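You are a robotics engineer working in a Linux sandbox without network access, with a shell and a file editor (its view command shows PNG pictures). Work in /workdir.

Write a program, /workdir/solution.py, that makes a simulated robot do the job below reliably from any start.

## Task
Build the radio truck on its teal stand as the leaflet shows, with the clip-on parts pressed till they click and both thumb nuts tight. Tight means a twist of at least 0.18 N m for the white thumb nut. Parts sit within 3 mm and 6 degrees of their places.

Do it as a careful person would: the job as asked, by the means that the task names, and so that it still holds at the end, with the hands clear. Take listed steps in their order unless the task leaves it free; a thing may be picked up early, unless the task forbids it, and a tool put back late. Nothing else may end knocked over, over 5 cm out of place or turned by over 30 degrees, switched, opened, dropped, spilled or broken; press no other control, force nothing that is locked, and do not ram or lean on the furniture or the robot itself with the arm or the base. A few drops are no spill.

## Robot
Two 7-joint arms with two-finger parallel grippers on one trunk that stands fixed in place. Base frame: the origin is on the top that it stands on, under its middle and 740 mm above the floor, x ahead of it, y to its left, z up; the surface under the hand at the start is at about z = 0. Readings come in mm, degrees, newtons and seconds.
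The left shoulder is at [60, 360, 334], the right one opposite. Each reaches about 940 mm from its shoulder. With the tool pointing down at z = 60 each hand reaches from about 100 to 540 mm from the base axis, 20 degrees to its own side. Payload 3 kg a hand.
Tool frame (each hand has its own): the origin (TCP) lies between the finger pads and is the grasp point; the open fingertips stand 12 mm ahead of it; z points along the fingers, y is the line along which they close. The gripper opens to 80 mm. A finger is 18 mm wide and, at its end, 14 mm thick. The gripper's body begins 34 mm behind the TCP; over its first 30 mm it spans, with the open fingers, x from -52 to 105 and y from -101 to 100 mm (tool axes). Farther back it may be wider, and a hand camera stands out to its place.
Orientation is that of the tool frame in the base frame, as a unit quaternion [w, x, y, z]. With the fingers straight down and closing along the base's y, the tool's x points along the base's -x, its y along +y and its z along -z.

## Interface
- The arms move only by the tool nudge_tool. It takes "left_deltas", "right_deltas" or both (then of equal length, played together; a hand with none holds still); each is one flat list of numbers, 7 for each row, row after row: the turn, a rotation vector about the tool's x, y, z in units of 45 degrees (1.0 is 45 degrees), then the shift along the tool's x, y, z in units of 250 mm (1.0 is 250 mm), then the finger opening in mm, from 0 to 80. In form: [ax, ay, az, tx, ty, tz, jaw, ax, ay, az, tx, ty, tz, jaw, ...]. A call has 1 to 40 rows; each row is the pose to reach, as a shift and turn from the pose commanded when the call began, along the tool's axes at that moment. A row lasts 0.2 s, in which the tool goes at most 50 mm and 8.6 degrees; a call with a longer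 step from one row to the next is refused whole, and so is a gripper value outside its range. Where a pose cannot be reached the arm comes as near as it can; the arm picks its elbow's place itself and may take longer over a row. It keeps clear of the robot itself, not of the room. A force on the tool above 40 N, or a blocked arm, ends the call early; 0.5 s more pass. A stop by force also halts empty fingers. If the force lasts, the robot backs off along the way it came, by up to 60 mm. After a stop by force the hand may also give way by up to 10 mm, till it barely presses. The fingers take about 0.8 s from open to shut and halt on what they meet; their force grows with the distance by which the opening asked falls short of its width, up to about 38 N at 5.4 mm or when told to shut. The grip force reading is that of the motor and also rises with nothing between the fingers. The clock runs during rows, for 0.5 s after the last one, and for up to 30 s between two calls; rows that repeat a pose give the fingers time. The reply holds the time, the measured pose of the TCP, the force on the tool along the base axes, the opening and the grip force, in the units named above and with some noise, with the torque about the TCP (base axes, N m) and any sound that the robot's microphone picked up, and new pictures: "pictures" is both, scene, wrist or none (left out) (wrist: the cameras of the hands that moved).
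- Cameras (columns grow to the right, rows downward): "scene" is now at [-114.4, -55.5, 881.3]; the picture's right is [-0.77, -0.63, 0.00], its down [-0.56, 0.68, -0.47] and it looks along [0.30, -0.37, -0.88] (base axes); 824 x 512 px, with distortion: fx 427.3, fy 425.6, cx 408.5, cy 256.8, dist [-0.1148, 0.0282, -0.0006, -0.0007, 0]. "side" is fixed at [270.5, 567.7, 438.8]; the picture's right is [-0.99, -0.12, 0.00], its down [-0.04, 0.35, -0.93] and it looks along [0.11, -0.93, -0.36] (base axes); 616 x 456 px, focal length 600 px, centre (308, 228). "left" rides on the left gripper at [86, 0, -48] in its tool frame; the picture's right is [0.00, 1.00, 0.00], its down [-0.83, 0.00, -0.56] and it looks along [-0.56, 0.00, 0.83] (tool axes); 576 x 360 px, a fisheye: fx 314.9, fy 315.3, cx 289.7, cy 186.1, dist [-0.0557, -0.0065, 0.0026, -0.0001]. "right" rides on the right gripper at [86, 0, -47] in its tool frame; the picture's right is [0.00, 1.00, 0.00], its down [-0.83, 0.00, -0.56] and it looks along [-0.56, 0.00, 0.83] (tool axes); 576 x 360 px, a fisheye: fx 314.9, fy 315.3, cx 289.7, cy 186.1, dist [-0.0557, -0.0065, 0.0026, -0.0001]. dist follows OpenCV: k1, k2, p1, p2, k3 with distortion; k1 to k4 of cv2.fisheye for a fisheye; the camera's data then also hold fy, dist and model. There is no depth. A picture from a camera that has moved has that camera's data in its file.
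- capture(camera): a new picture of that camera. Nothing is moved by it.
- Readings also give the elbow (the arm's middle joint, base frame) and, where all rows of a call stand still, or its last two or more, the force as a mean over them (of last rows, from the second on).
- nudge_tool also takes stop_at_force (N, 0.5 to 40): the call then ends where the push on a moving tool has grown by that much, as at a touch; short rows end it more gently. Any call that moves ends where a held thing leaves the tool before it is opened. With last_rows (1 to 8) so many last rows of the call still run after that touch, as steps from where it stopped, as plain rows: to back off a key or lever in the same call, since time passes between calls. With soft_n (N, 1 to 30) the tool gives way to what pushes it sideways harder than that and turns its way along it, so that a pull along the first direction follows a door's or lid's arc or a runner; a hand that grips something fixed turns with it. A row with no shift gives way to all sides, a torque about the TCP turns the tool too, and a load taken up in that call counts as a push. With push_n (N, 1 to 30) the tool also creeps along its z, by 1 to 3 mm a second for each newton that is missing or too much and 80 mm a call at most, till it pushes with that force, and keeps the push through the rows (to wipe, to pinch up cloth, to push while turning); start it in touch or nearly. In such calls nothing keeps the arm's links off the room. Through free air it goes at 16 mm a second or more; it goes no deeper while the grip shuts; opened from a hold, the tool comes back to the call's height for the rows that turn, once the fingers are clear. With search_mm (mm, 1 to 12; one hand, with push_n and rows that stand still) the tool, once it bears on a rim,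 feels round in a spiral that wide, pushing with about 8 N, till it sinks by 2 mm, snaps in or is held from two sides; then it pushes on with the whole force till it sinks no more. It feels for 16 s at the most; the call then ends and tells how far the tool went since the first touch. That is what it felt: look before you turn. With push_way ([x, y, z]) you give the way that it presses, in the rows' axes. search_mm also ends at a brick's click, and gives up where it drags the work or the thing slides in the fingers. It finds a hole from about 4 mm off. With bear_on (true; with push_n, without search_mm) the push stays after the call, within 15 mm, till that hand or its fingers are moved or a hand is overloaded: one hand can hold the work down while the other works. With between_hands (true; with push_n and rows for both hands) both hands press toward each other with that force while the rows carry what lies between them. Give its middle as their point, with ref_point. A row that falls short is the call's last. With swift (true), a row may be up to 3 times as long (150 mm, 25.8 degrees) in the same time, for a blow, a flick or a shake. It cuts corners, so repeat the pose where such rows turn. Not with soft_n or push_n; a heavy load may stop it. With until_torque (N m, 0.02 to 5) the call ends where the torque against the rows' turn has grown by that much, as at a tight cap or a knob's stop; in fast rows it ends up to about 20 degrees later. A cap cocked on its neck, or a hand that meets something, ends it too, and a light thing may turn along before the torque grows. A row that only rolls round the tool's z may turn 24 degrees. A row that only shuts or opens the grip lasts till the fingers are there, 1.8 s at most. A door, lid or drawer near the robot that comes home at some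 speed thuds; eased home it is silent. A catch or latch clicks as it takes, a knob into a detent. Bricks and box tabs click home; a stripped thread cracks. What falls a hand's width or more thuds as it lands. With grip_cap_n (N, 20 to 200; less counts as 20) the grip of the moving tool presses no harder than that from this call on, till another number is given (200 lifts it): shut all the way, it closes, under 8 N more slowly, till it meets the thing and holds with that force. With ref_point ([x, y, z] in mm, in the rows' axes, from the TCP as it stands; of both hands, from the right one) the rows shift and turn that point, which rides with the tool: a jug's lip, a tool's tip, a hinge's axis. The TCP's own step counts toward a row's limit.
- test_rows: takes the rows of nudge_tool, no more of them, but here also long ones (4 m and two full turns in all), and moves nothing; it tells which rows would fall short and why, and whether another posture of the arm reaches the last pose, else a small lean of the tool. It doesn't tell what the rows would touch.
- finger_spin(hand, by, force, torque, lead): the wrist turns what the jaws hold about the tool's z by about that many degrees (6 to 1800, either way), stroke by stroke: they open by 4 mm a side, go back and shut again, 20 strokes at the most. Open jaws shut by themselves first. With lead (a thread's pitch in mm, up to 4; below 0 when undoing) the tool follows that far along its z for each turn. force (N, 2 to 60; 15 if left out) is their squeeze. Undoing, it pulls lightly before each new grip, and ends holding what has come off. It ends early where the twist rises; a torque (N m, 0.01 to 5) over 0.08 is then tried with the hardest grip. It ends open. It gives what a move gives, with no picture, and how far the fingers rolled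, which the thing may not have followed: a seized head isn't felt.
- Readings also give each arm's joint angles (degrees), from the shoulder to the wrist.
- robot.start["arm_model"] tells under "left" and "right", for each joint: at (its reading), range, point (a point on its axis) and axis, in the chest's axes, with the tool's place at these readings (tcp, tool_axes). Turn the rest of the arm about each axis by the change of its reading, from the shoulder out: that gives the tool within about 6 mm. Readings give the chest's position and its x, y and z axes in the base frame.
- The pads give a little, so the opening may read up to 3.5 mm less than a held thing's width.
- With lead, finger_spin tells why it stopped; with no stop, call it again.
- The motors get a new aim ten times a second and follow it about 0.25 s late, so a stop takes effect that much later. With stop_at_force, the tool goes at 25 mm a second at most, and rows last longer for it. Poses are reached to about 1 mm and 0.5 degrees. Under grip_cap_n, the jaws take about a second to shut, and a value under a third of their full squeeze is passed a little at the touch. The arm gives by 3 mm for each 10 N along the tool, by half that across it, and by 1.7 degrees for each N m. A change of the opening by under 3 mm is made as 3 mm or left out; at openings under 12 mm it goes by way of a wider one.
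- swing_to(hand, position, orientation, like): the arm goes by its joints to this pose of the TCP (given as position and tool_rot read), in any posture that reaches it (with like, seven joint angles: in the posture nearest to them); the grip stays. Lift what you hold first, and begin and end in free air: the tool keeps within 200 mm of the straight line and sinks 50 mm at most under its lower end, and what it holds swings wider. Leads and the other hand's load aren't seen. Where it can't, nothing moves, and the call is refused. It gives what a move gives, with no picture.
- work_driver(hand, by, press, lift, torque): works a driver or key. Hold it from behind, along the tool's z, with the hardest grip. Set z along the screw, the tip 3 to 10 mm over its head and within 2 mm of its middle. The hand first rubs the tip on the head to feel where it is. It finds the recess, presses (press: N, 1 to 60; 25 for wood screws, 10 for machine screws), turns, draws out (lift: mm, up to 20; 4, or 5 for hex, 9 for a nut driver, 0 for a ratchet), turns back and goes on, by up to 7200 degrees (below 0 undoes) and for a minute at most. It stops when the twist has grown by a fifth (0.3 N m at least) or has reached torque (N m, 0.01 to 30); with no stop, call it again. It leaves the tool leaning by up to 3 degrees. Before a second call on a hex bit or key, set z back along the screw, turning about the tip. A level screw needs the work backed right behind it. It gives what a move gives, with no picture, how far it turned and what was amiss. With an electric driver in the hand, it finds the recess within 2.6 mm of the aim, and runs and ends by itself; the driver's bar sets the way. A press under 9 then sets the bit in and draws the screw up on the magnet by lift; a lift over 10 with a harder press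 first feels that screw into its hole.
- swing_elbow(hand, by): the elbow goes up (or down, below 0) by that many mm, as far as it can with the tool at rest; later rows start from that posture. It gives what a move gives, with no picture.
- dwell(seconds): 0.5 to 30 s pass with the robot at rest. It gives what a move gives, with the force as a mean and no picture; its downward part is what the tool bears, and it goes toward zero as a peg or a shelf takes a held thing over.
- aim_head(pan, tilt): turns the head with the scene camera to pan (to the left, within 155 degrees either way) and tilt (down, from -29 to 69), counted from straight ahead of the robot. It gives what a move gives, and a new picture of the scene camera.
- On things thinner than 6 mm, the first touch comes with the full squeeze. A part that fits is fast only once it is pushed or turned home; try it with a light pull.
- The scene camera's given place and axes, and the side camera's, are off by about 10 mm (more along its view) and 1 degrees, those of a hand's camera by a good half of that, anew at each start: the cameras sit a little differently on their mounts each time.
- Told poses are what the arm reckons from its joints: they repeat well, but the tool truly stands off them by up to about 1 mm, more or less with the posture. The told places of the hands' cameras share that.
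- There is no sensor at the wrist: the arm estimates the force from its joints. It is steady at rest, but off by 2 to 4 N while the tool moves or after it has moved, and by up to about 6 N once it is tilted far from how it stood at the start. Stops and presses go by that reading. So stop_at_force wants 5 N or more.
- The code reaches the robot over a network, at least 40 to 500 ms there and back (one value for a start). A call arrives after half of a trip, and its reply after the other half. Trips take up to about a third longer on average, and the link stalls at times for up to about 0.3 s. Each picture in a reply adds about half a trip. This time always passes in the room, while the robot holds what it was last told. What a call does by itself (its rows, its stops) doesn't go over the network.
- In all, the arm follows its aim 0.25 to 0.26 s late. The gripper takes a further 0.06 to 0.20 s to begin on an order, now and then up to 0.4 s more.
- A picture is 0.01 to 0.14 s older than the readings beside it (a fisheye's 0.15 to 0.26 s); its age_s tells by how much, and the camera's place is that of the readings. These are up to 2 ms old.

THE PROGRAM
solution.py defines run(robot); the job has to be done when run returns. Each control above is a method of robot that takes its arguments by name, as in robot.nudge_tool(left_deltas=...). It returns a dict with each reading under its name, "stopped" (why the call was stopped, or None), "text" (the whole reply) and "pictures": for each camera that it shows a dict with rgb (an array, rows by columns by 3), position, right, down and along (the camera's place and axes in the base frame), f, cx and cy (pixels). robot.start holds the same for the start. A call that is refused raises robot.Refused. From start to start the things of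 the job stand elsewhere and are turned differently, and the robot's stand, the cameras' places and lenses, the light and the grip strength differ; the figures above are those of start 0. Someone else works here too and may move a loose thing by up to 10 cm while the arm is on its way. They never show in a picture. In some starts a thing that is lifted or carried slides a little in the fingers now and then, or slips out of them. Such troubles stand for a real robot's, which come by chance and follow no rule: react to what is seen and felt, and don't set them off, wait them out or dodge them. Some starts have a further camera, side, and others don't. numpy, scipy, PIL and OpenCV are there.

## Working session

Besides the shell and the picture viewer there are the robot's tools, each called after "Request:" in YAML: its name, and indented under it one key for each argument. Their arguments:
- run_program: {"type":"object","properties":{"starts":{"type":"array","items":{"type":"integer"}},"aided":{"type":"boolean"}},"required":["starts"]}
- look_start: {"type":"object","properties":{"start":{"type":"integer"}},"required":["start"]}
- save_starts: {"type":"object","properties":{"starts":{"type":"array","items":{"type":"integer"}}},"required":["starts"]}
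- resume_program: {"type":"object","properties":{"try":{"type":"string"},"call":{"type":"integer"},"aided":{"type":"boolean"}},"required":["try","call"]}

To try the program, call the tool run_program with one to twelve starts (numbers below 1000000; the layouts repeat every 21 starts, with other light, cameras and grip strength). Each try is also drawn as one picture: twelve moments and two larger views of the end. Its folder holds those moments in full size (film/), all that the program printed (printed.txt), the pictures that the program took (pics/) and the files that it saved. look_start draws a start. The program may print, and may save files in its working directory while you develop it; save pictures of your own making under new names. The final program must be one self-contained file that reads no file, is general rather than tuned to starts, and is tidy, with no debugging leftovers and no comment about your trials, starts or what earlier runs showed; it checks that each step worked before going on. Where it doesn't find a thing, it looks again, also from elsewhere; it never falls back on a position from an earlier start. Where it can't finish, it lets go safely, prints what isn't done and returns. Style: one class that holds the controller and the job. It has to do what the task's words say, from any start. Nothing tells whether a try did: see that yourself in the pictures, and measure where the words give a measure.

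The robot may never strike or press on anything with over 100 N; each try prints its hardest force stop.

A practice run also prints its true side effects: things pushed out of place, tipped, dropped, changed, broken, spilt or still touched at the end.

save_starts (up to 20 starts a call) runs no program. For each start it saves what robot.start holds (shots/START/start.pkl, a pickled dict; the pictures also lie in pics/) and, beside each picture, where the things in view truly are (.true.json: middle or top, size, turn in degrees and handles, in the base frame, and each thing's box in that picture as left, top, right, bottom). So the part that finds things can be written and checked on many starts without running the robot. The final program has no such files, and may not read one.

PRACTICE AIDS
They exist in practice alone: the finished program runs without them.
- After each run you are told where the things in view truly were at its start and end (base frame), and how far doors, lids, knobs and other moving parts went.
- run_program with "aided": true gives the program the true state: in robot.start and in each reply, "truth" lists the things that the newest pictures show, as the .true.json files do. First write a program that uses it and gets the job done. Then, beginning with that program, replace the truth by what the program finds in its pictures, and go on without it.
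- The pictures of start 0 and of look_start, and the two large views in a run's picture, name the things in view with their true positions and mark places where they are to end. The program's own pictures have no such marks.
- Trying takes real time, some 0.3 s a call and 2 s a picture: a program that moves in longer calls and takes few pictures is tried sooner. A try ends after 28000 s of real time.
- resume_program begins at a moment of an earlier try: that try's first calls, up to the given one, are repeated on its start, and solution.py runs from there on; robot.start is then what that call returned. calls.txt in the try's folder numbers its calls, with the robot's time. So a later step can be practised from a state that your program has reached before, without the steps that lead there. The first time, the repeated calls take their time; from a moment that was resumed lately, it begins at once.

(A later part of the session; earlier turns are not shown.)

```bash
cd /workdir; cat src/45_grip.py src/60_plan.py
```

```text
# ---------------------------------------------------------------- ways to hold a part, and room for the hand

AXES = {"x": turn("z", 90), "y": np.eye(4), "z": turn("x", 90), "xz": turn("y", 43) @ turn("z", 90)}
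# Where the pads may pinch a part: the point between them, the axis along which they close, the width there and a cost.
PINCHES = {
    "chassis": [((x, 0, 7), "y", 51.8, 0.1 + abs(x) / 120) for x in (0, -20, 20, -36, 36, -48, 48)]
               + [((s * 104, 0, 6), "y", 51.8, 2.5) for s in BOTH] + [((s * 90, 0, 45), "x", 5.8, 3) for s in BOTH]
               + [((0, s * 20, 6.3), "z", 12.6, 0.5) for s in BOTH],
    "motor": [((3, 3.4, 13), "y", 32.4, 0.2), ((-3, 3.4, 13), "y", 32.4, 0.2), ((0, 3.4, 8), "y", 32.4, 0.6)]
             + [((0, y, 13), "x", 16.8, abs(y - 1) / 15) for y in (1, -7, 8)] + [((0, 0, 9.8), "z", 19.6, 0.5)],
    "battery": [((x, 0, 11), "y", 26.2, abs(x) / 40) for x in (0, -10, 10)] + [((10, 0, 5), "y", 26.2, 0.6)]
               + [((0, y, 11), "x", 45.2, 0.2 + y / 20) for y in (0, 7)] + [((0, 3, 8.3), "z", 15.8, 0.4)],
    "receiver": [((0, 0, 10), "y", 31.6, 0), ((0, 0, 10), "x", 21.6, 0.1), ((0, 8, 11), "x", 21.6, 0.5)]
                + [((5, 0, z), "y", 31.6, 0.5) for z in (5, 11)] + [((0, 0, 8), "z", 16, 0.4)],
    "geared axle": [((0, s * 43, 0), "x", 55.2, 0) for s in BOTH],
    "plain axle": [((0, 43, 0), "x", 55.2, 0)],
    "bumper": [((-4, 0, 7), "y", 57.6, 0.3), ((-10, 0, 7), "y", 57.6, 0.2), ((4, 0, 7), "y", 52, 0), ((-11, 0, 3), "y", 57.6, 0.6)]
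              + [((-4.2, y, 7), "x", 24.3, 0.4) for y in (-17, 0, 17)] + [((-4, 0, 6.2), "z", 12.4, 0.4)],
    "bull bar": [((10, 0, 7), "y", 57.2, 0.2), ((-4, 0, 5), "y", 51.8, 0), ((12.8, 0, 22), "y", 39.2, 0.8)]
                + [((4.4, y, 5), "x", 24.8, 0.5) for y in (-17, 0, 17)] + [((12.8, 0, 18.9), "z", 37.8, 0.6), ((-3, 0, 4), "z", 8, 0.5)],
    "body": [((x, 0, 10), "y", 55.4, abs(x - 10) / 120) for x in (10, -10, 30, -30)] + [((55, 0, 24), "y", 55.4, 0.4)]
            + [((20, s * 20, 10.2), "z", 10.5, 0.6) for s in BOTH],
    "spare wheel": [((0, 0, 10), "y", 53.6, 0), ((12, 0, 9), "z", 18, 0.5)],
    "nut": [((0, 0, 8), "y", 25.8, 0), ((3, 0, 6.8), "z", 13.6, 0.4)],
    "roll bar": [((0, 0, z), "y", 50.6, cost) for z, cost in ((30, 0), (38, 0.1), (46, 0.3))] + [((0, 0, 5), "y", 53.6, 0.5)]
                + [((0, 18, 5), "x", 17.6, 1), ((0, 22, 33), "y", 6.6, 1.2), ((2, 0, 4), "z", 7.9, 0.3)],
    "seat": [((0, 0, 8), "y", 33.8, 0), ((-8, 0, 18), "y", 33.4, 0.6), ((0, 0, 7), "x", 25.8, 0.8)]
            + [((0, y, 7), "x", 25.8, 1) for y in (-11, 11)] + [((7, 0, 5.8), "z", 11.6, 0.5), ((-1, 0, 16), "xz", 42.2, 0.6)],
    "exhaust": [((0, 0, z), "y", 14, cost) for z, cost in ((17, 0), (23, 0.1), (10, 0.2))] + [((0, 0, 21), "z", 41.9, 0.8)],
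    "aerial": [((0, 0, 86), "y", 5.8, 0.2), ((0, 0, 11), "y", 13.8, 0), ((0, 0, 15), "y", 13.8, 0.3)],
    "cab": [((x, 0, z), "y", 53.6, cost) for x in (0, -8) for z, cost in ((28, 0), (36, 0.1))] + [((0, 0, 17), "x", 69.4, 0.8)],
    "beacon": [((0, 0, 8), "y", 14.6, 0), ((0, 0, 4), "y", 14.6, 0.6), ((0, 0, 7.7), "z", 15.4, 0.5)],
}
# Parts that are held by a soft tyre, which gives by up to 20 mm in the grip.
AXLES = ("geared axle", "plain axle")
# Where the fingertips may press a part home: the point, and the radius of a small top there.
PRESSES = {
    "motor": ((0, 1, 19.6), 0), "receiver": ((0, 0, 16), 0), "bumper": ((-1, 0, 12), 0), "bull bar": ((12.8, 0, 37.8), 0),
    "roll bar": ((0, 0, 58.3), 0), "seat": ((6, 0, 11.6), 0), "exhaust": ((0, 0, 41.9), 4), "aerial": ((0, 0, 91.2), 3),
    "cab": ((-14, 0, 48.3), 0), "beacon": ((0, 0, 15.4), 6),
}
# The gap on each side of the part, the margin round the fingers, and what so little room costs.
TAKING = ((8, 5, 0), (6, 3, 0.15), (4, 2, 0.5), (3, 1, 1.2))
LEAVING = ((4, 3, 0), (2.5, 2, 0.2), (2, 0, 1.0))
TOUCHING = ((0, 3, 0), (0, 1, 0.6))
STEEPEST = 75


def thinned(solids, spacing):
    shape = make_shape(solids, spacing)
    return np.vstack([shape.edges, thinned_points(shape.skin, spacing)])


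FINGER = thinned(hand_solids(0)[2:4], 4.5)
PALM = thinned(hand_solids(0)[4:6] + hand_solids(0)[7:], 12)


def make_holds(shape, pinches):
    """The tool frames, in the part's frame, at which the hand can hold it, with their widths, costs and bearings."""
    holds = []
    for point, axis, width, cost in pinches:
        hand = make_hull(hand_solids(width + 2))
        hand.planes[hand.first[4]:, 3] -= 2
        for flip, lean in np.ndindex(2, 45):
            angle = (lean * 8 + 180) % 360 - 180
            for side, depth in [(side, depth) for side in (0, -4.5, 4.5) for depth in (4, 7, 9.5)]:
                frame = shift(*point) @ AXES[axis] @ turn("z", 180 * flip) @ DOWN @ turn("y", angle) @ shift(side, 0, -depth)
                bearing = list(AXES).index(axis) * 90 + flip * 45 + lean
                holds.append((frame, width, cost + abs(side) / 25 + (depth - 4) ** 2 / 70, bearing, hand))
    frames, widths, costs, bearings, hands = zip(*holds)
    return Record(frames=np.array(frames), widths=np.array(widths), costs=np.array(costs), bearings=np.array(bearings),
                  hands=hands, shape=shape)


def touch_frames(points, radius, yaws=12, angles=range(-45, 46, 9)):
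    """The tool frames at which the shut fingers rest on these points: a small top under one fingertip, else their low edge."""
    leaning = [shift(z=radius * np.tan(np.radians(abs(angle)))) @ DOWN @ turn("y", angle)
               @ shift(*(0, 6) if radius else (8.5 * np.sign(angle), 0), -12) for angle in angles]
    places = np.array([shift(*point) for point in np.atleast_2d(points)])
    return (places[:, None, None] @ spins("z", yaws)[:, None] @ leaning).reshape(-1, 4, 4)


def give(frame, force):
    """How far beyond the frame the tool has to aim to push down with that force; the arm is softest along the tool."""
    return 0.26 * force * ([0, 0, -1] - frame[2, 2] * frame[:3, 2])


def peck_places():
    """Level shifts that cover the doubt about where the studs are, from the middle out and now and then back there."""
    def ring(radius, first, step):
        return [radius * turn("z", angle)[:3, 0] for angle in range(first, 360, step)]

    middle = [np.zeros(3)]
    return middle + ring(1.6, 0, 120) + middle + ring(1.6, 60, 120) + ring(2.8, 30, 60) + ring(3.2, 0, 60) + middle


def leans(shape, starts, pose):
    """Turns that leave a part, brought from one of the starts, short of the resting pose, into which it will then drop back."""
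    found = {0: np.eye(4)}
    for axis in np.cross(starts[:, 2, :3], pose[2, :3]) if (starts[:, 2, :3] @ pose[2, :3]).max() < 0.8 else ():
        for angle in (12, 24, 36) if abs(unit(axis)[:2]).max() > 0.995 else ():
            ups = [pose[2, :3] @ twist(np.r_[0, 0, 0, unit(axis) * (angle + more)])[:3, :3] for more in (0, 10, 12)]
            if (np.diff(((shape.centre - shape.corners) @ np.transpose(ups)).max(0)) > 0).all():
                found[(*unit(axis).round(), angle)] = twist(np.r_[0, 0, 0, unit(axis) * angle])
    return list(found.values())


def hold_fits(holds, index):
    """Whether the shut hand touches the part with its pads alone."""
    return depths(holds.hands[index], apply(inv(holds.frames[index]), holds.shape.skin)).min() > 0


def make_relief(things, fixtures, spots, slant=np.zeros(2)):
    """The height of the fixtures and of the (shape, frame) things over each mm of the table round the spots.

    Heights are taken along lines that lean by the slant (mm aside for each mm up)."""
    reach = 190 + 200 * abs(slant)
    low = spots.min(0) - reach
    size = ((spots.max(0) + reach - low) // 4 + 1).astype(int)
    origins = np.c_[low + 2 + 4 * np.mgrid[:size[0], :size[1]].reshape(2, -1).T + 400 * slant, np.full(size.prod(), 400)]
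    tops = []
    for batch in np.array_split(origins, len(origins) // 5000 + 1):
        enter, leave = cast(fixtures, batch, -np.r_[slant, 1][None])
        tops.append(np.where((enter < leave) & (leave > 0), np.maximum(400 - enter, 0), 0))
    heights, barred = (np.kron((np.vstack(tops) * chosen).max(1).reshape(size), np.ones((4, 4))).astype(np.float32)
                       for chosen in (fixtures.colours != "barred", fixtures.colours == "barred"))
    for shape, frame in things:
        points = apply(frame, np.vstack([shape.skin, shape.edges]))
        cells = (points[:, :2] - points[:, 2:] * slant - low).astype(int)
        inside = ((cells >= 0) & (cells < heights.shape)).all(1)
        np.maximum.at(heights, tuple(cells[inside].T), points[inside, 2])
    return Record(low=low, slant=slant, heights=cv2.morphologyEx(heights, cv2.MORPH_CLOSE, np.ones((3, 3))), barred=barred, widened={})


def headroom(relief, frames, points, margin):
    """For each frame, how high its lowest points stay over all that lies within the margin of them."""
    if margin not in relief.widened:
        kernel = cv2.getStructuringElement(cv2.MORPH_ELLIPSE, (2 * margin + 1,) * 2)
        relief.widened[margin] = np.maximum(cv2.dilate(relief.heights, kernel), relief.barred)
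    shear = shift(*-relief.low)[:3]
    shear[:2, 2] = -relief.slant
    points, rooms = np.c_[points, np.ones(len(points))].T.astype(np.float32), []
    for batch in np.array_split((shear @ frames).astype(np.float32), len(frames) // 200 + 1):
        x, y, z = batch.transpose(1, 0, 2) @ points
        rooms.append((z - relief.widened[margin][x.astype(np.int32), y.astype(np.int32)]).min(1))
    return np.concatenate(rooms)


def tilt_costs(rows, lean):
    """From the z rows of tool frames, what it costs that the tool leans; inf where that is by more than lean,
    where its fingers would not close level, or where it would touch the table."""
    tilts = np.degrees(np.arccos(np.clip(-rows[..., 2], -1, 1)))
    lowest = (rows @ np.array([(-9, 0, 12, 1), (9, 0, 12, 1), (92, 0, -43, 1), (-53, 0, -40, 1)]).T).min(-1)
    return np.where((tilts < lean) & (abs(rows[..., 1]) < 0.45) & (lowest > 0.9), (tilts / 50) ** 2, np.inf)


def least_costs(holds, frames, costs, lean):
    """For each hold, the least that it can cost at one of the part's frames."""
    order = np.argsort(np.broadcast_to(costs, len(frames)))
    chosen = order[np.unique(frames[order, 2].round(3) + 0.0, axis=0, return_index=True)[1]]
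    return (tilt_costs(frames[chosen, 2] @ holds.frames, lean) + np.broadcast_to(costs, len(frames))[chosen]).min(1)


def room_costs(relief, frames, widths, levels, lean=STEEPEST):
    """For a hand let down from above to each frame: what its room costs (inf if it has none), and the gap to open by."""
    size, widths = frames.shape[:-2], np.broadcast_to(widths, frames.shape[:-2]).ravel()
    frames = frames.reshape(-1, 4, 4)
    costs, gaps = np.full(len(frames), np.inf), np.zeros(len(frames))
    tilts = tilt_costs(frames[:, 2], lean)
    chosen = np.flatnonzero(np.isfinite(tilts))
    for gap, margin, cost in levels:
        gaps[chosen] = np.minimum(gap, 39.8 - widths[chosen] / 2)
        aside = (widths[chosen] / 2 + gaps[chosen])[:, None, None] * (shift(y=1) - np.eye(4))
        room = np.minimum(*(headroom(relief, frames[chosen] @ (np.eye(4) + s * aside), FINGER * [1, s, 1], margin) for s in BOTH))
        costs[chosen[room > 0.9]] = cost + np.maximum(0, 2.5 - room[room > 0.9]) / 6
        chosen = chosen[room <= 0.9]
    chosen = np.flatnonzero(np.isfinite(costs))
    room = headroom(relief, frames[chosen], PALM, 8)
    costs[chosen] += np.where(room > 3, np.maximum(0, 12 - room) / 18, np.inf)
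    return (costs + tilts).reshape(size), gaps.reshape(size)

    # ------------------------------------------------------------ planning a move

    def approach(self, arm, frames, costs, load=None, neighbour=PARK, slant=np.zeros(2)):
        """The best way down to one of the tool frames: its index, cost, lowest posture and hovering posture; or None."""
        low, high = self.gauge(arm, None, True, neighbour), self.gauge(arm, load, False, neighbour)
        distances = norm((frames[:, :3, 3] - 207 * frames[:, :3, 2])[:, :2] - arm.chain.points[0, :2], axis=1)
        for failed, frame in self.failures:
            alike = (norm(frames[:, :3, 3] - frame[:3, 3], axis=1) < 25) & ((frames * frame)[:, :3, :3].sum((1, 2)) > 2.8)
            costs = costs + 2 * alike * (failed is arm)
        chosen = np.flatnonzero(np.isfinite(costs) & (distances < 850))
        chosen = chosen[np.argsort(costs[chosen] + strain(distances[chosen]))[:24]]
        if len(chosen) == 0:
            return None
        joints, extra = self.postures(arm, frames[chosen], low)
        extra += costs[chosen, None]
        for goal, style in np.argwhere(np.isfinite(extra))[np.argsort(extra[np.isfinite(extra)])[:8]]:
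            way = [shift(*rise * slant, rise) @ frames[chosen[goal]] for rise in range(15, 250, 15)]
            line, miss = follow(arm.chain, joints[goal, style], way)
            fine, (room, robot) = np.cumprod((miss < 0.5) & (np.minimum(*low(line)) > 6)), high(line)
            hovers = np.flatnonzero(fine * (room > 12) * (robot > min(5, robot[0] - 2)) * (np.arange(len(line)) > 2))
            if len(hovers):
                hover = line[hovers[(np.minimum(robot, 25) - np.arange(len(line)))[hovers].argmax()]]
                return Record(index=chosen[goal], goal=frames[chosen[goal]], cost=extra[goal, style], slant=slant,
                              posture=joints[goal, style], hover=hover)
        return None

    def plan(self, part, starts, targets, things, lean=STEEPEST, arms=None):
        """The cheapest way for an arm to take the part from one of the starts to one of the targets, or None.

        starts and targets are each frames and their costs; at the target the tool leans by at most lean."""
        holds, best = self.holds[part.kind], None
        bounds = holds.costs + least_costs(holds, *starts, STEEPEST) + least_costs(holds, *targets, lean)
        if np.isinf(bounds.min()):
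            return None
        middles = [(frames @ np.r_[part.shape.middle, 1])[:, :2] for frames in (starts[0], targets[0])]
        spans = [np.vstack([each - part.shape.radius, each + part.shape.radius]) for each in middles]
        there = make_relief(things, self.fixtures, spans[1])
        slants, corners = np.array([(0, 0), (0, 0.8), (0, -0.8), (0.8, 0)]), apply(starts[0][0], part.shape.corners)[:, :2]
        rooms = [depths(self.fixtures, np.c_[corners + 50 * slant, np.full(len(corners), 90)]).min() for slant in slants]
        for slant in slants[(rooms >= rooms[0]) & ((rooms[0] < 60) | ~slants.any(1))]:
            around = make_relief(things, self.fixtures, spans[0], slant)
            for bearing in dict.fromkeys(holds.bearings[np.argsort(bounds)[:np.isfinite(bounds).sum()]]):
                group = np.flatnonzero((holds.bearings == bearing) & np.isfinite(bounds))
                if best and bounds[group].min() > best.cost - 0.4:
                    break
                taking, gaps = room_costs(around, starts[0][:, None] @ holds.frames[group], holds.widths[group], TAKING)
                taking += np.reshape(starts[1], (-1, 1))
                possible = np.isfinite(taking.min(0))
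                group, taking, gaps = group[possible], taking[:, possible], gaps[:, possible]
                leaving, slacks = room_costs(there, targets[0][:, None] @ holds.frames[group], holds.widths[group], LEAVING, lean)
                leaving += np.reshape(targets[1], (-1, 1))
                costs = holds.costs[group] + taking.min(0) + leaving.min(0)
                chosen = next((i for i in np.argsort(costs) if np.isfinite(costs[i]) and hold_fits(holds, group[i])), None)
                for arm in arms or self.arms if chosen is not None and not (best and costs[chosen] > best.cost - 0.2) else ():
                    index, hold = group[chosen], holds.frames[group[chosen]]
                    pick = self.approach(arm, starts[0] @ hold, taking[:, chosen], (part.shape, inv(hold)), slant=slant)
                    place = pick and self.approach(arm, targets[0] @ hold, leaving[:, chosen], (part.shape, inv(hold)))
                    if place and not (best and holds.costs[index] + pick.cost + place.cost > best.cost):
                        best = Record(arm=arm, cost=holds.costs[index] + pick.cost + place.cost, pick=pick, place=place,
                                      start=starts[0][pick.index], target=targets[0][place.index], hold=hold,
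                                      width=holds.widths[index], gap=gaps[pick.index, chosen], slack=slacks[place.index, chosen])
            if best:
                break
        return best

    def seat_frame(self, part):
        carrier = part.carrier
        return (carrier.frame if carrier.state == "fitted" else self.seat_frame(carrier)) @ part.seat

    def things_then(self, part):
        """What else will stand about when the part's turn comes."""
        waiting = [each for each in self.parts[:part.step] if each.state != "fitted"]
        return self.things(part, *waiting) + [(each.shape, self.seat_frame(each)) for each in waiting]

    def plan_fitting(self, part, starts=None):
        """The plan that takes the part straight to its seat when its turn comes, from where it lies or from one of the starts."""
        symmetries, seat = part.shape.symmetries, self.seat_frame(part)
        arms = [self.arms[int(seat[1, 3] < self.stand.frame[1, 3])]] if part.kind in OUTBOARD else self.arms
        lean = 2 if part.kind == "nut" else 66 if part.kind in CLIPPED else 26
        return self.plan(part, starts or (part.frame @ symmetries, 0), (seat @ symmetries, 0), self.things_then(part), lean, arms)

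    def spot_costs(self, part, spots, turns):
        """For each spot of the table and each of the part's frames about it, how hemmed in it would lie there, and its room."""
        things = self.things(part) + [(each.shape, self.seat_frame(each)) for each in self.parts if each.state != "fitted"]
        relief = make_relief(things, self.fixtures, spots)
        low, tall = (cv2.distanceTransform((relief.heights < height).astype(np.uint8), cv2.DIST_L2, 3) for height in (2, 44))
        points = thinned_points(part.shape.skin, 8) @ turns[:, :3, :3].transpose(0, 2, 1) + turns[:, None, :3, 3]
        cells = (spots[:, None, None] + points[..., :2] - relief.low).astype(int)
        room = low[cells[..., 0], cells[..., 1]].min(2)
        costs = np.maximum(0, 1 - tall[tuple((spots - relief.low).astype(int).T)] / 125) + norm(spots - part.frame[:2, 3], axis=1) / 1500
        return costs[:, None] + 2 * np.maximum(0, 1 - room / (70 if points[..., 2].max() > 44 else 35)) ** 2, room

    def free_spots(self, part, pose, shunned=None):
        """Frames at which the part could rest in this pose on the best free spots of the table, and their costs."""
        (x, y), turns = self.stand.frame[:2, 3], spins("z", 12) @ pose
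        spots = np.mgrid[130:x + 170:15, max(self.wall + 80, y - 480):self.border - 30:15].reshape(2, -1).T
        costs, room = self.spot_costs(part, spots, turns)
        costs[room < 10] = np.inf
        if shunned:
            high = apply(pose, part.shape.corners)[:, 2].max() > 44
            costs[cdist(spots, apply(shunned.frame, shunned.shape.corners)[:, :2]).min(1) < (130 if high else 65)] = np.inf
        left, right = (strain(norm(spots - arm.chain.points[0, :2], axis=1)) for arm in self.arms)
        free, chosen = costs.min(1), []
        for strains in [left + right, left, left + right, right] * 3:
            if np.isfinite(free.min()):
                chosen.append((free + 2 * strains).argmin())
                free[norm(spots - spots[chosen[-1]], axis=1) < 60] = np.inf
        pairs = [(spot, yaw) for spot in chosen for yaw in range(12) if costs[spot, yaw] < costs[spot].min() + 1]
        return (np.reshape([shift(*spots[spot]) @ turns[yaw] for spot, yaw in pairs], (-1, 4, 4)),
                np.array([costs[pair] for pair in pairs]))

    def plan_setting(self, part, starts, frames, costs, things):
        """The plan that sets the part down at one of the frames; one that is being turned over may be let go leaning."""
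        turns = leans(part.shape, starts[0], frames[0])
        targets = np.concatenate([frames @ each for each in turns])
        targets[:, 2, 3] = -(targets[:, 2, :3] @ part.shape.corners.T).min(1)
        extra = [apart(each, np.eye(4))[1] / 15 for each in turns]
        plan = self.plan(part, starts, (targets, np.add.outer(extra, costs).ravel()), things)
        if plan:
            plan.rest = frames[plan.place.index % len(frames)]
        return plan

    def plan_shift(self, part, shunned=None):
        """A plan that puts the part on a free spot, turned if need be, from where its way is easier; or None.

        Its "after" is the cost of the move that would follow: to its seat, or else to a handier pose."""
        here, things = (part.frame @ part.shape.symmetries, 0), self.things(part)
        poses = [template.pose for template in part.shape.templates]
        now = max(range(len(poses)), key=lambda index: (here[0][:, 2, :3] @ poses[index][2, :3]).max())
        quarters = [index for index, pose in enumerate(poses) if max(pose[2, 0], abs(pose[2, 1])) > 0.95 and poses[now][2, 2] < -0.3]
        spots = {index: self.free_spots(part, poses[index], shunned) for index in {now, 0, *quarters}}

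        def onward(starts, goal):
            if goal is None:
                return self.plan_fitting(part, starts)
            return self.plan_setting(part, starts, spots[goal][0][::2], spots[goal][1][::2] + 2, self.things_then(part))

        routes = [(now, None)] * (part.kind in UNSTEADY) + [(0, None), (now, None)]
        routes += [(index, goal) for index in [now] * (now != 0) + quarters for goal in (None, 0)] + [(now, index) for index in quarters]
        found = []
        for index, goal in dict.fromkeys(routes):
            frames, costs = spots[index]
            for _ in range(4 if len(spots[goal or 0][0]) else 0):
                after = len(frames) and index == now and onward((frames, costs), goal)
                chosen = [after.pick.index] if after else np.arange(len(frames) * (index != now))
                plan = len(chosen) and self.plan_setting(part, here, frames[chosen], costs[chosen], things)
                if not (plan or after):
                    break
                after = after or onward((plan.rest[None], 0), goal)
                if plan and after:
                    plan.after = after.cost - costs[chosen[0]] * (index == now)
                    found.append((plan.cost + plan.after + 3 * (goal is not None), plan))
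                    break
                rest = norm(frames[:, :2, 3] - (plan.rest if plan else frames[chosen[0]])[:2, 3], axis=1) > 40
                frames, costs = frames[rest], costs[rest]
            if found and found[-1][1].cost < 5:
                break
        if found:
            return min(found, key=lambda pair: pair[0])[1]
        plan = shunned and len(spots[now][0]) and self.plan_setting(part, here, *spots[now], things)
        if plan:
            plan.after = 20
        return plan or None

    def blocker(self, part):
        """A loose part that leaves the hand too little room at this one, or None."""
        tree, gaps = cKDTree(apply(part.frame, part.shape.skin)[:, :2]), []
        others = [each for each in self.parts if each.state == "loose" and each is not part]
        for each in others:
            points = apply(each.frame, each.shape.skin)
            gaps.append((tree.query(points[:, :2])[0] / np.where(points[:, 2] > 42, 130, 45)).min())
        near, found = [others[index] for index in np.argsort(gaps) if gaps[index] < 1], None
        for each in near:
            each.state = "ignored"
            if self.plan_fitting(part) or self.plan_shift(part):
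                found = each
                break
        for each in near:
            each.state = "loose"
        return found

    def fingerholds(self, part):
        """Ways to rest the shut fingertips, or else one open finger, on top of a part; those near its middle come first."""
        skin, centre = apply(part.frame, part.shape.skin), apply(part.frame, part.shape.centre)
        tops = skin[np.argsort(-skin[:, 2])]
        tops = tops[np.unique(((tops - centre)[:, :2] * 3 / part.shape.radius).round(), axis=0, return_index=True)[1]]
        tops, relief = tops[np.argsort(norm((tops - centre)[:, :2], axis=1))], make_relief(self.things(), self.fixtures, tops[:, :2])
        for first, last, aside in ((0, 2, 0), (0, 2, 47), (0, 2, -47), (2, 16, 0), (2, 16, 47), (2, 16, -47)):
            frames = touch_frames(tops[min(first, len(tops) - 1):last], 0, 72, range(-60, 61, 3)) @ shift(y=aside)
            costs = room_costs(relief, shift(z=3) @ frames, 80 * bool(aside), TOUCHING)[0]
            order = np.argsort(costs * self.dice.uniform(0.3, 1, len(costs)))[:min(240, np.isfinite(costs).sum())]
            for batch, arm in [(order[index:index + 24], arm) for index in range(0, len(order), 24) for arm in self.by_reach(centre)]:
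                plan = self.approach(arm, frames[batch], costs[batch])
                if plan and plan.cost < 6 and self.route(arm, plan.hover, self.gauge(arm, neighbour=PARK)):
                    plan.arm, plan.opening = arm, 80 * bool(aside)
                    yield plan

    def plan_drag(self, part):
        """How a hand, resting on a part, can draw it along the table to where it has more room; or None."""
        skin, centre = apply(part.frame, part.shape.skin), apply(part.frame, part.shape.centre) * [1, 1, 0]
        steps = spins("z", 24)[:, None, :3, 0] * np.arange(0, 153, 8)[:, None]
        frames, swept = np.array([[shift(*step) for step in line] for line in steps]), steps[:, :, None] + thinned_points(skin, 5)
        tree = cKDTree(np.vstack([apply(frame, shape.skin) for shape, frame in self.things(part)]))
        gaps = np.minimum(tree.query(swept)[0], depths(self.fixtures, swept.reshape(-1, 3)).min(1).reshape(swept.shape[:3])).min(2)
        spots = (centre + steps)[..., :2].reshape(-1, 2)
        costs = self.spot_costs(part, spots, (shift(*-centre) @ part.frame)[None])[0].reshape(gaps.shape)
        relief, found = make_relief(self.things(part), self.fixtures, spots), []
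        for plan in islice(self.fingerholds(part), 12):
            free = np.isfinite(room_costs(relief, frames @ plan.goal, plan.opening, TOUCHING)[0]) & (gaps > min(gaps[0, 0] - 1, 5))
            measure = self.gauge(plan.arm, None, True, PARK)
            for line, fine in zip(frames, free):
                joints, miss = follow(plan.arm.chain, plan.posture, line @ plan.goal)
                fine &= (miss < 0.5) & (np.minimum(*measure(joints)) > 6)
            free[:, 0] = True
            gains = (costs[0, 0] - costs) * np.cumprod(free, 1)
            plan.step = frames.reshape(-1, 4, 4)[gains.argmax()]
            found += [(plan.cost / 4 - gains.max(), plan)] * bool(gains.max() > 0.08)
            if len(found) == 4:
                break
        return min(found, key=lambda pair: pair[0])[1] if found else None

    def truck_distance(self, part):
        """How far the part lies from the outline of the finished truck."""
        points = abs(apply(inv(self.stand.frame) @ part.frame, part.shape.skin)[:, :2]) - [128, 54]
        return norm(np.maximum(points, 0), axis=1).min()
```

```bash
cd /workdir; cat src/70_handle.py src/80_job.py; cat dev/t_pose.py; pkill -f t_pose
```

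```text
    # ------------------------------------------------------------ taking and leaving parts

    def still_fits(self, part, plan, goal):
        """Whether the planned way down still serves if it leads to this goal."""
        change = max(np.divide(apart(plan.pick.goal, goal), (4, 12)))
        relief = make_relief(self.things(part), self.fixtures, goal[None, :2, 3], plan.pick.slant)
        return change < 1 or (change < 3 and np.isfinite(room_costs(relief, goal, plan.width, [(plan.gap, 1, 0)])[0]))

    def take(self, part, plan):
        """Looks at the part again, grips it as planned and lifts it. Tells whether it hangs in the hand."""
        arm, opening = plan.arm, plan.width + 2 * plan.gap
        part.frame = plan.start
        if not self.hover(arm, plan.pick):
            return False
        arm.jaw = opening
        for height, options in ((40, {}), (0, {"stop_at_force": 12})):
            if not self.check_place(part, [self.look(arm)]):
                return False
            goal = part.frame @ plan.hold
            if not self.still_fits(part, plan, goal):
                self.note("replan", apart(plan.pick.goal, goal))
                return False
            if not self.glide(arm, shift(*height * arm.slant, height) @ goal, rest=2, **options):
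                return self.shun(arm, plan.pick)
        width = self.set_jaw(arm, 0)
        miss = untwist(inv(goal) @ self.tool(arm))
        self.note("shut", width, plan.width, self.state[arm.name + "_grasp_force"], miss)
        if not -2 < plan.width - width < (24 if part.kind in AXLES else 4):
            self.set_jaw(arm, opening)
            part.views = []
            if width < 2:
                part.state = "lost"
                self.phantoms.append((part.kind, part.frame))
            else:
                self.check_place(part, self.look_closely(part))
            return self.shun(arm, plan.pick)
        part.grip, part.width = plan.hold @ twist(miss * [1, 0, 1, 0, 1, 0]), plan.width
        part.state, part.home, part.squeezed, arm.load = "held", False, width, part
        part.marks = imprint(self.look(arm), part.shape, arm.aim @ inv(part.grip), self.truck())
        plan.pick.goal = self.draw_out(arm) @ goal
        plan.start = plan.pick.goal @ inv(plan.hold)
        self.retreat(arm)
        return True

    def draw_out(self, arm):
        """If the part just gripped lies on the table under the truck, draws it out by the shortest way. Gives that shift."""
        part, spot = arm.load, arm.aim[None, :2, 3]
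        points = apply(inv(part.grip), thinned_points(part.shape.skin, 4))
        steps = np.array([shift(x, y, 2) for x in range(-72, 73, 6) for y in range(-72, 73, 6)])
        if apply(arm.aim, points)[:, 2].min() < 10:
            spots, finger = np.vstack([spot - part.shape.radius, spot + part.shape.radius]), FINGER + [0, part.width / 2, 0]
            under = headroom(make_relief(self.truck(), self.easel, spots), steps @ arm.aim, points, 3) < -1
            if under[len(steps) // 2]:
                points = np.vstack([points, finger, finger * [1, -1, 1]])
                hemmed = headroom(make_relief(self.things(), self.fixtures, spots), steps @ arm.aim, points, 3) < -1
                step = steps[np.argmin(norm(steps[:, :2, 3], axis=1) + 200 * under + 30 * hemmed)]
                self.note("draw out", step[:2, 3])
                self.glide(arm, shift(z=2) @ arm.aim)
                self.glide(arm, shift(*step[:2, 3]) @ arm.aim, pace=8, stop_at_force=12)
        return shift(*arm.aim[:2, 3] - spot[0])

    def let_go(self, arm, slack, state, frame):
        part, arm.load = arm.load, None
        part.frame, part.state, part.views = frame, state, []
        for opening in np.r_[np.arange(self.state[arm.name + "_gripper_width"] + 6, part.width + 1, 4), part.width + 2 * slack]:
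            self.set_jaw(arm, opening)
        self.retreat(arm)

    def set_down(self, arm, goal, slack, frame, state="loose"):
        """Lowers the held part till it bears on the table, at the goal at the latest, and leaves it there."""
        self.glide(arm, shift(*25 * arm.slant, 25) @ goal, stop_at_force=20)
        self.glide(arm, shift(z=-0.5) @ goal, rest=2, stop_at_force=9)
        self.let_go(arm, slack, state, frame)

    def put_back(self, plan):
        """Returns the held part to where it was taken from or, if no way leads there, puts it down."""
        arm = plan.arm
        self.note("put back")
        if any(self.hover(arm, plan.pick) for _ in range(3)):
            return self.set_down(arm, plan.pick.goal, plan.gap, plan.start)
        return self.put_down(arm)

    def put_down(self, arm):
        """Leaves the held part on whatever lies under the hand."""
        frame, arm.top = arm.aim @ inv(arm.load.grip), arm.aim[2, 3]
        self.glide(arm, shift(z=-apply(frame, arm.load.shape.corners)[:, 2].min()) @ arm.aim, pace=10, stop_at_force=8)
        self.let_go(arm, 4, "lost", arm.aim @ inv(arm.load.grip))

    def carry(self, plan):
        """Brings the held part over its planned place and gives a picture from there; puts it back if that fails or it has slid far."""
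        arm, part = plan.arm, plan.arm.load
        if self.hover(arm, plan.place):
            view = self.check_grip(arm)
            distance, angle = apart(part.grip, plan.hold)
            if distance < 8 and angle < 12 and (part.kind in AXLES or abs(view.opening - part.squeezed) < 2.5):
                return view
        self.shun(arm, plan.pick)
        return self.put_back(plan)

    def drag(self, part, plan):
        """Rests the fingertips on the part and draws it along the table. It may turn or lag, so it then counts as lost."""
        arm = plan.arm
        if self.hover(arm, plan) and self.check_place(part, [self.look(arm)]) and self.reach_down(plan, plan.goal):
            self.sink(arm, shift(z=-4) @ plan.goal)
            start = shift(*give(arm.aim, 5)) @ arm.aim
            self.glide(arm, start, rest=1)
            self.note("drag", part.kind, plan.step[:2, 3], self.force(arm))
            self.glide(arm, plan.step @ start, pace=5, stop_at_force=20)
            self.note("dragged", arm.aim[:3, 3] - start[:3, 3], self.force(arm))
            part.frame, part.state = shift(*(arm.aim - start)[:2, 3]) @ part.frame, "lost"
        self.retreat(arm)

    def move(self, part, plan):
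        """Sets the part down elsewhere. One that was turned over may have toppled, so it then counts as lost."""
        if self.take(part, plan) and self.carry(plan):
            turned = plan.rest[2, :3] @ plan.start[2, :3] < 0.9
            self.set_down(plan.arm, plan.target @ part.grip, plan.slack, plan.rest, "lost" if turned else "loose")

    # ------------------------------------------------------------ the job

    def shift_aside(self, part, better_than=np.inf, shunned=None):
        """Moves the part to a better spot, or else one that blocks it, or else drags it. Tells whether anything was tried."""
        plan, action = self.plan_shift(part, shunned), self.move
        if plan is None and better_than == np.inf:
            other = not shunned and self.blocker(part)
            if other and self.shift_aside(other, shunned=part):
                return True
            plan, action = self.plan_drag(part), self.drag
        elif plan and plan.after > better_than:
            return False
        if plan:
            self.note("shift", part.kind, plan.arm.name, plan.cost, *((plan.after, plan.rest[:2, 3]) if action == self.move else ()))
            self.attempt(action, part, plan)
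        return bool(plan)

    def ready(self, part):
        """Shifts parts till this one can go straight to its seat, and gives the plan for that, or None."""
        for _ in range(6):
            if part.state != "loose":
                break
            plan = self.plan_fitting(part)
            if (plan and plan.cost < 2.6) or not self.shift_aside(part, plan.cost - 0.8 if plan else np.inf):
                return plan
        return None

    def clear_site(self):
        """Moves away the parts that the truck would cover or hem in."""
        for part in sorted(self.parts[1:], key=lambda each: each.state == "loose" and -apply(each.frame, each.shape.corners)[:, 2].max()):
            for _ in range(4):
                if part.state != "loose" or self.truck_distance(part) > 110:
                    break
                plan = self.plan_fitting(part) if self.truck_distance(part) > (70 if part.kind == "aerial" else 12) else None
                if plan and plan.cost < 3:
                    break
                before = part.frame
                if not self.shift_aside(part, plan.cost - 0.8 if plan else np.inf) or (plan and apart(before, part.frame)[0] > 30):
                    break

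    def choose_twin(self, part):
        """Of two like parts that are still to be fitted, makes the handier one the part."""
        twin = next((each for each in self.parts[part.step + 1:] if each.kind == part.kind), None)
        if twin and twin.state == part.state == "loose":
            costs = []
            for _ in range(2):
                costs.append(sum(plan.cost if plan else 6 for plan in map(self.plan_fitting, (part, twin))))
                if len(costs) == 1 or costs[1] > costs[0]:
                    part.frame, part.views, twin.frame, twin.views = twin.frame, twin.views, part.frame, part.views

    def attempt(self, action, *arguments):
        """Carries an action out, and then looks for the parts that have slipped or gone missing on the way."""
        known = [part for part in self.parts if part.state != "lost"]
        try:
            action(*arguments)
        except InterruptedError as slip:
            print(slip)
        for part in known:
            if part.state == "lost":
                self.seek(part)

    def advance(self, part):
        """Does what is next for a part that is not yet home."""
        if part.state == "lost":
            return self.seek(part)
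        if part.state == "fitted":
            return self.retighten(part) if part.kind == "nut" else self.thumb(part)
        self.choose_twin(part)
        plan = self.ready(part)
        if plan:
            self.note("==", part.kind, plan.arm.name, plan.cost, untwist(plan.hold @ inv(DOWN)).round().astype(int).tolist(),
                      plan.gap, plan.slack, [int(np.degrees(np.arccos(-way.goal[2, 2]))) for way in (plan.pick, plan.place)])
            views, before = self.preview(part, plan), self.parts[:part.step]
            for each in before if part.kind == "body" and views and self.truck_distance(part) > 0 else ():
                if each.kind in AXLES + ("battery",):
                    self.inspect(each, views)
            if all(each.home for each in before) and self.take(part, plan):
                self.deliver(part, plan, views)
        elif part.state == "loose":
            self.note("no plan", part.kind, part.frame[:3, 3], part.frame[2, :3])
            views = self.look_closely(part)
            self.check_place(part, views)
            self.review(views)

    def assemble(self):
        """Fits the parts in the leaflet's order, till all are home or one has failed too often."""
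        for part in iter(lambda: next((each for each in self.parts if not each.home), None), None):
            part.tries += 3 if part.state == "lost" else 1
            if part.tries > 12:
                break
            self.attempt(self.advance, part)

    def prepare(self):
        """Finds the parts and clears the site. Tells whether there is a stand to build on."""
        if not self.find_stand():
            return False
        self.take_stock()
        for part in self.parts:
            if part.state == "lost":
                self.seek(part)
        self.clear_site()
        return True

    def build(self):
        try:
            if self.prepare():
                self.assemble()
        finally:
            self.finish()

    def finish(self):
        """Puts down what is still held, takes the hands clear and says what is not done."""
        for arm in self.arms:
            if arm.load:
                self.attempt(self.put_down, arm)
            self.park(arm)
        missing = [kind for step, (kind, _, _) in enumerate(STEPS) if step >= len(self.parts) or not self.parts[step].home]
        print("Not fitted: " + ", ".join(missing) if missing else "The truck is built.")


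def run(robot):
    TruckBuilder(robot).build()
"every resting pose of every kind on an otherwise bare table"
from t_all import *
kinds=[k.replace('_',' ') for k in sys.argv[1:]] or list(PINCHES)
b=setup(3); rng=np.random.default_rng(1)
for kind in kinds:
    p=b.part(kind)
    for q in b.parts: q.state='lost'
    fit_all(b,b.parts[:p.step])
    for i,t in enumerate(p.shape.templates):
        if i==0: continue
        p.frame,p.state=shift(400,b.stand.frame[1,3]+230)@turn('z',rng.uniform(0,360))@t.pose,'loose'; b.out.clear(); t0=time.time()
        pl=b.ready(p); print(kind,i,t.pose[2,:3].round(1)+0,' '.join(b.out),'%.1f'%pl.cost if pl else 'XX','%.0fs'%(time.time()-t0),flush=True)
```

```bash
cd /workdir; cat dev/t_f.py; cd dev; ../py t_f.py 2>&1 | cut -c1-200 | head -90; grep -n "def resting\|def make_templates\|templates" ../src/*.py | head -20
```

```text
from wrap import *
kit=make_kit()
for k,s in kit.items():
    out=[]
    for t in s.templates:
        c=apply(t.pose,s.centre); P=apply(t.pose,s.corners); a=90
        for h in range(0,360,15):
            H=[(lambda u:((c-P)@u).max())((turn('z',h)@turn('y',th))[:3,2]) for th in range(0,60)]
            low=np.flatnonzero(np.array(H)<np.maximum.accumulate(H)-0.15); a=min(a,np.argmax(H[:low[0]]) if len(low) else 90)
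        out.append('%s:%d'%(str(t.pose[2,:3].round(1)).replace(' ',''),a))
    print(k,s.centre.round(1),*out)
stand [-0.1 -0.  13.4]
chassis [-0.1 -0.   5.5] [-0.0.1.]:90 [0.1.0.]:12 [0.-1.0.]:12
motor [-0.   0.7  9.1] [-0.0.1.]:44 [0.4-0.80.4]:2 [-0.4-0.80.4]:2 [1.0.-0.1]:49 [-1.0.-0.1]:49 [0.-1.0.]:10 [0.1.0.]:33 [0.40.-0.9]:0 [-0.40.-0.9]:0 [-0.0.-1.]:5
battery [ 0.  -0.   8.3] [-0.0.1.]:90 [1.0.0.]:19 [0.1.0.]:31 [-0.0.-1.]:90
receiver [ 0.  -0.   8.1] [-0.0.1.]:90 [1.0.0.]:36 [0.1.0.]:27 [-0.0.-1.]:90
geared axle [-0.   0.1  0. ] [-0.0.1.]:6
plain axle [-0.  0.  0.] [-0.0.1.]:6
bumper [-4.7 -0.   6.1] [-0.0.1.]:90 [1.0.0.]:28 [-1.0.0.]:25 [-0.21.0.]:13 [-0.2-1.0.]:13 [-0.0.-1.]:90
bull bar [ 6.7 -0.   7.4] [-0.0.1.]:90 [1.0.0.]:2 [-1.0.0.]:36 [0.21.0.]:8 [0.2-1.0.]:8 [0.80.-0.5]:90
body [28.3 -0.  14.1] [-0.0.1.]:90 [0.1.0.]:18 [0.-1.0.]:18 [0.10.-1.]:90
spare wheel [-0.  0.  9.] [-0.0.1.]:90 [1.0.0.]:6
nut [-0.   0.   6.8] [-0.0.1.]:90 [1.0.0.]:28
roll bar [-0.   0.  16.7] [-0.0.1.]:28 [1.0.-0.1]:90 [0.1.-0.]:18 [-0.0.-1.]:1
seat [-3.3  0.  10.8] [-0.0.1.]:42 [1.0.0.1]:45 [-1.0.0.]:3 [0.1.0.]:33 [0.-1.0.]:33 [-0.70.-0.7]:90
exhaust [-0.  -0.  16.9] [-0.0.1.]:22 [1.0.0.]:90 [-0.0.-1.]:9
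aerial [-0.  -0.  17.8] [-0.0.1.]:21 [1.0.-0.1]:90
cab [-1.5 -0.  23. ] [-0.0.1.]:49 [1.0.0.]:35 [0.1.0.]:41 [0.-1.0.]:41 [-0.90.-0.4]:22 [-0.20.-1.]:1 [0.10.-1.]:43
beacon [0.  0.  7.4] [-0.0.1.]:44 [1.0.0.]:46 [-0.0.-1.]:37
../src/35_detect.py:151:def proposals(chart, stack, busy, shape, templates, count):
../src/35_detect.py:152:    """The best scoring frames of a shape by each of the templates, among the busy cells of the chart."""
../src/35_detect.py:157:    for template in templates if len(cells) else ():
../src/35_detect.py:227:        templates = [each for each in shape.templates
../src/35_detect.py:229:        for score, frame in proposals(chart, stack, busy, shape, templates, 6)[:10]:
../src/35_detect.py:278:def resting_poses(shape, symmetries):
../src/35_detect.py:326:        shape.templates = [make_template(shape, pose, dice) for pose in poses if kind != "stand"]
../src/35_detect.py:327:    for template in kit["exhaust"].templates:
../src/60_plan.py:129:        poses = [template.pose for template in part.shape.templates]
```

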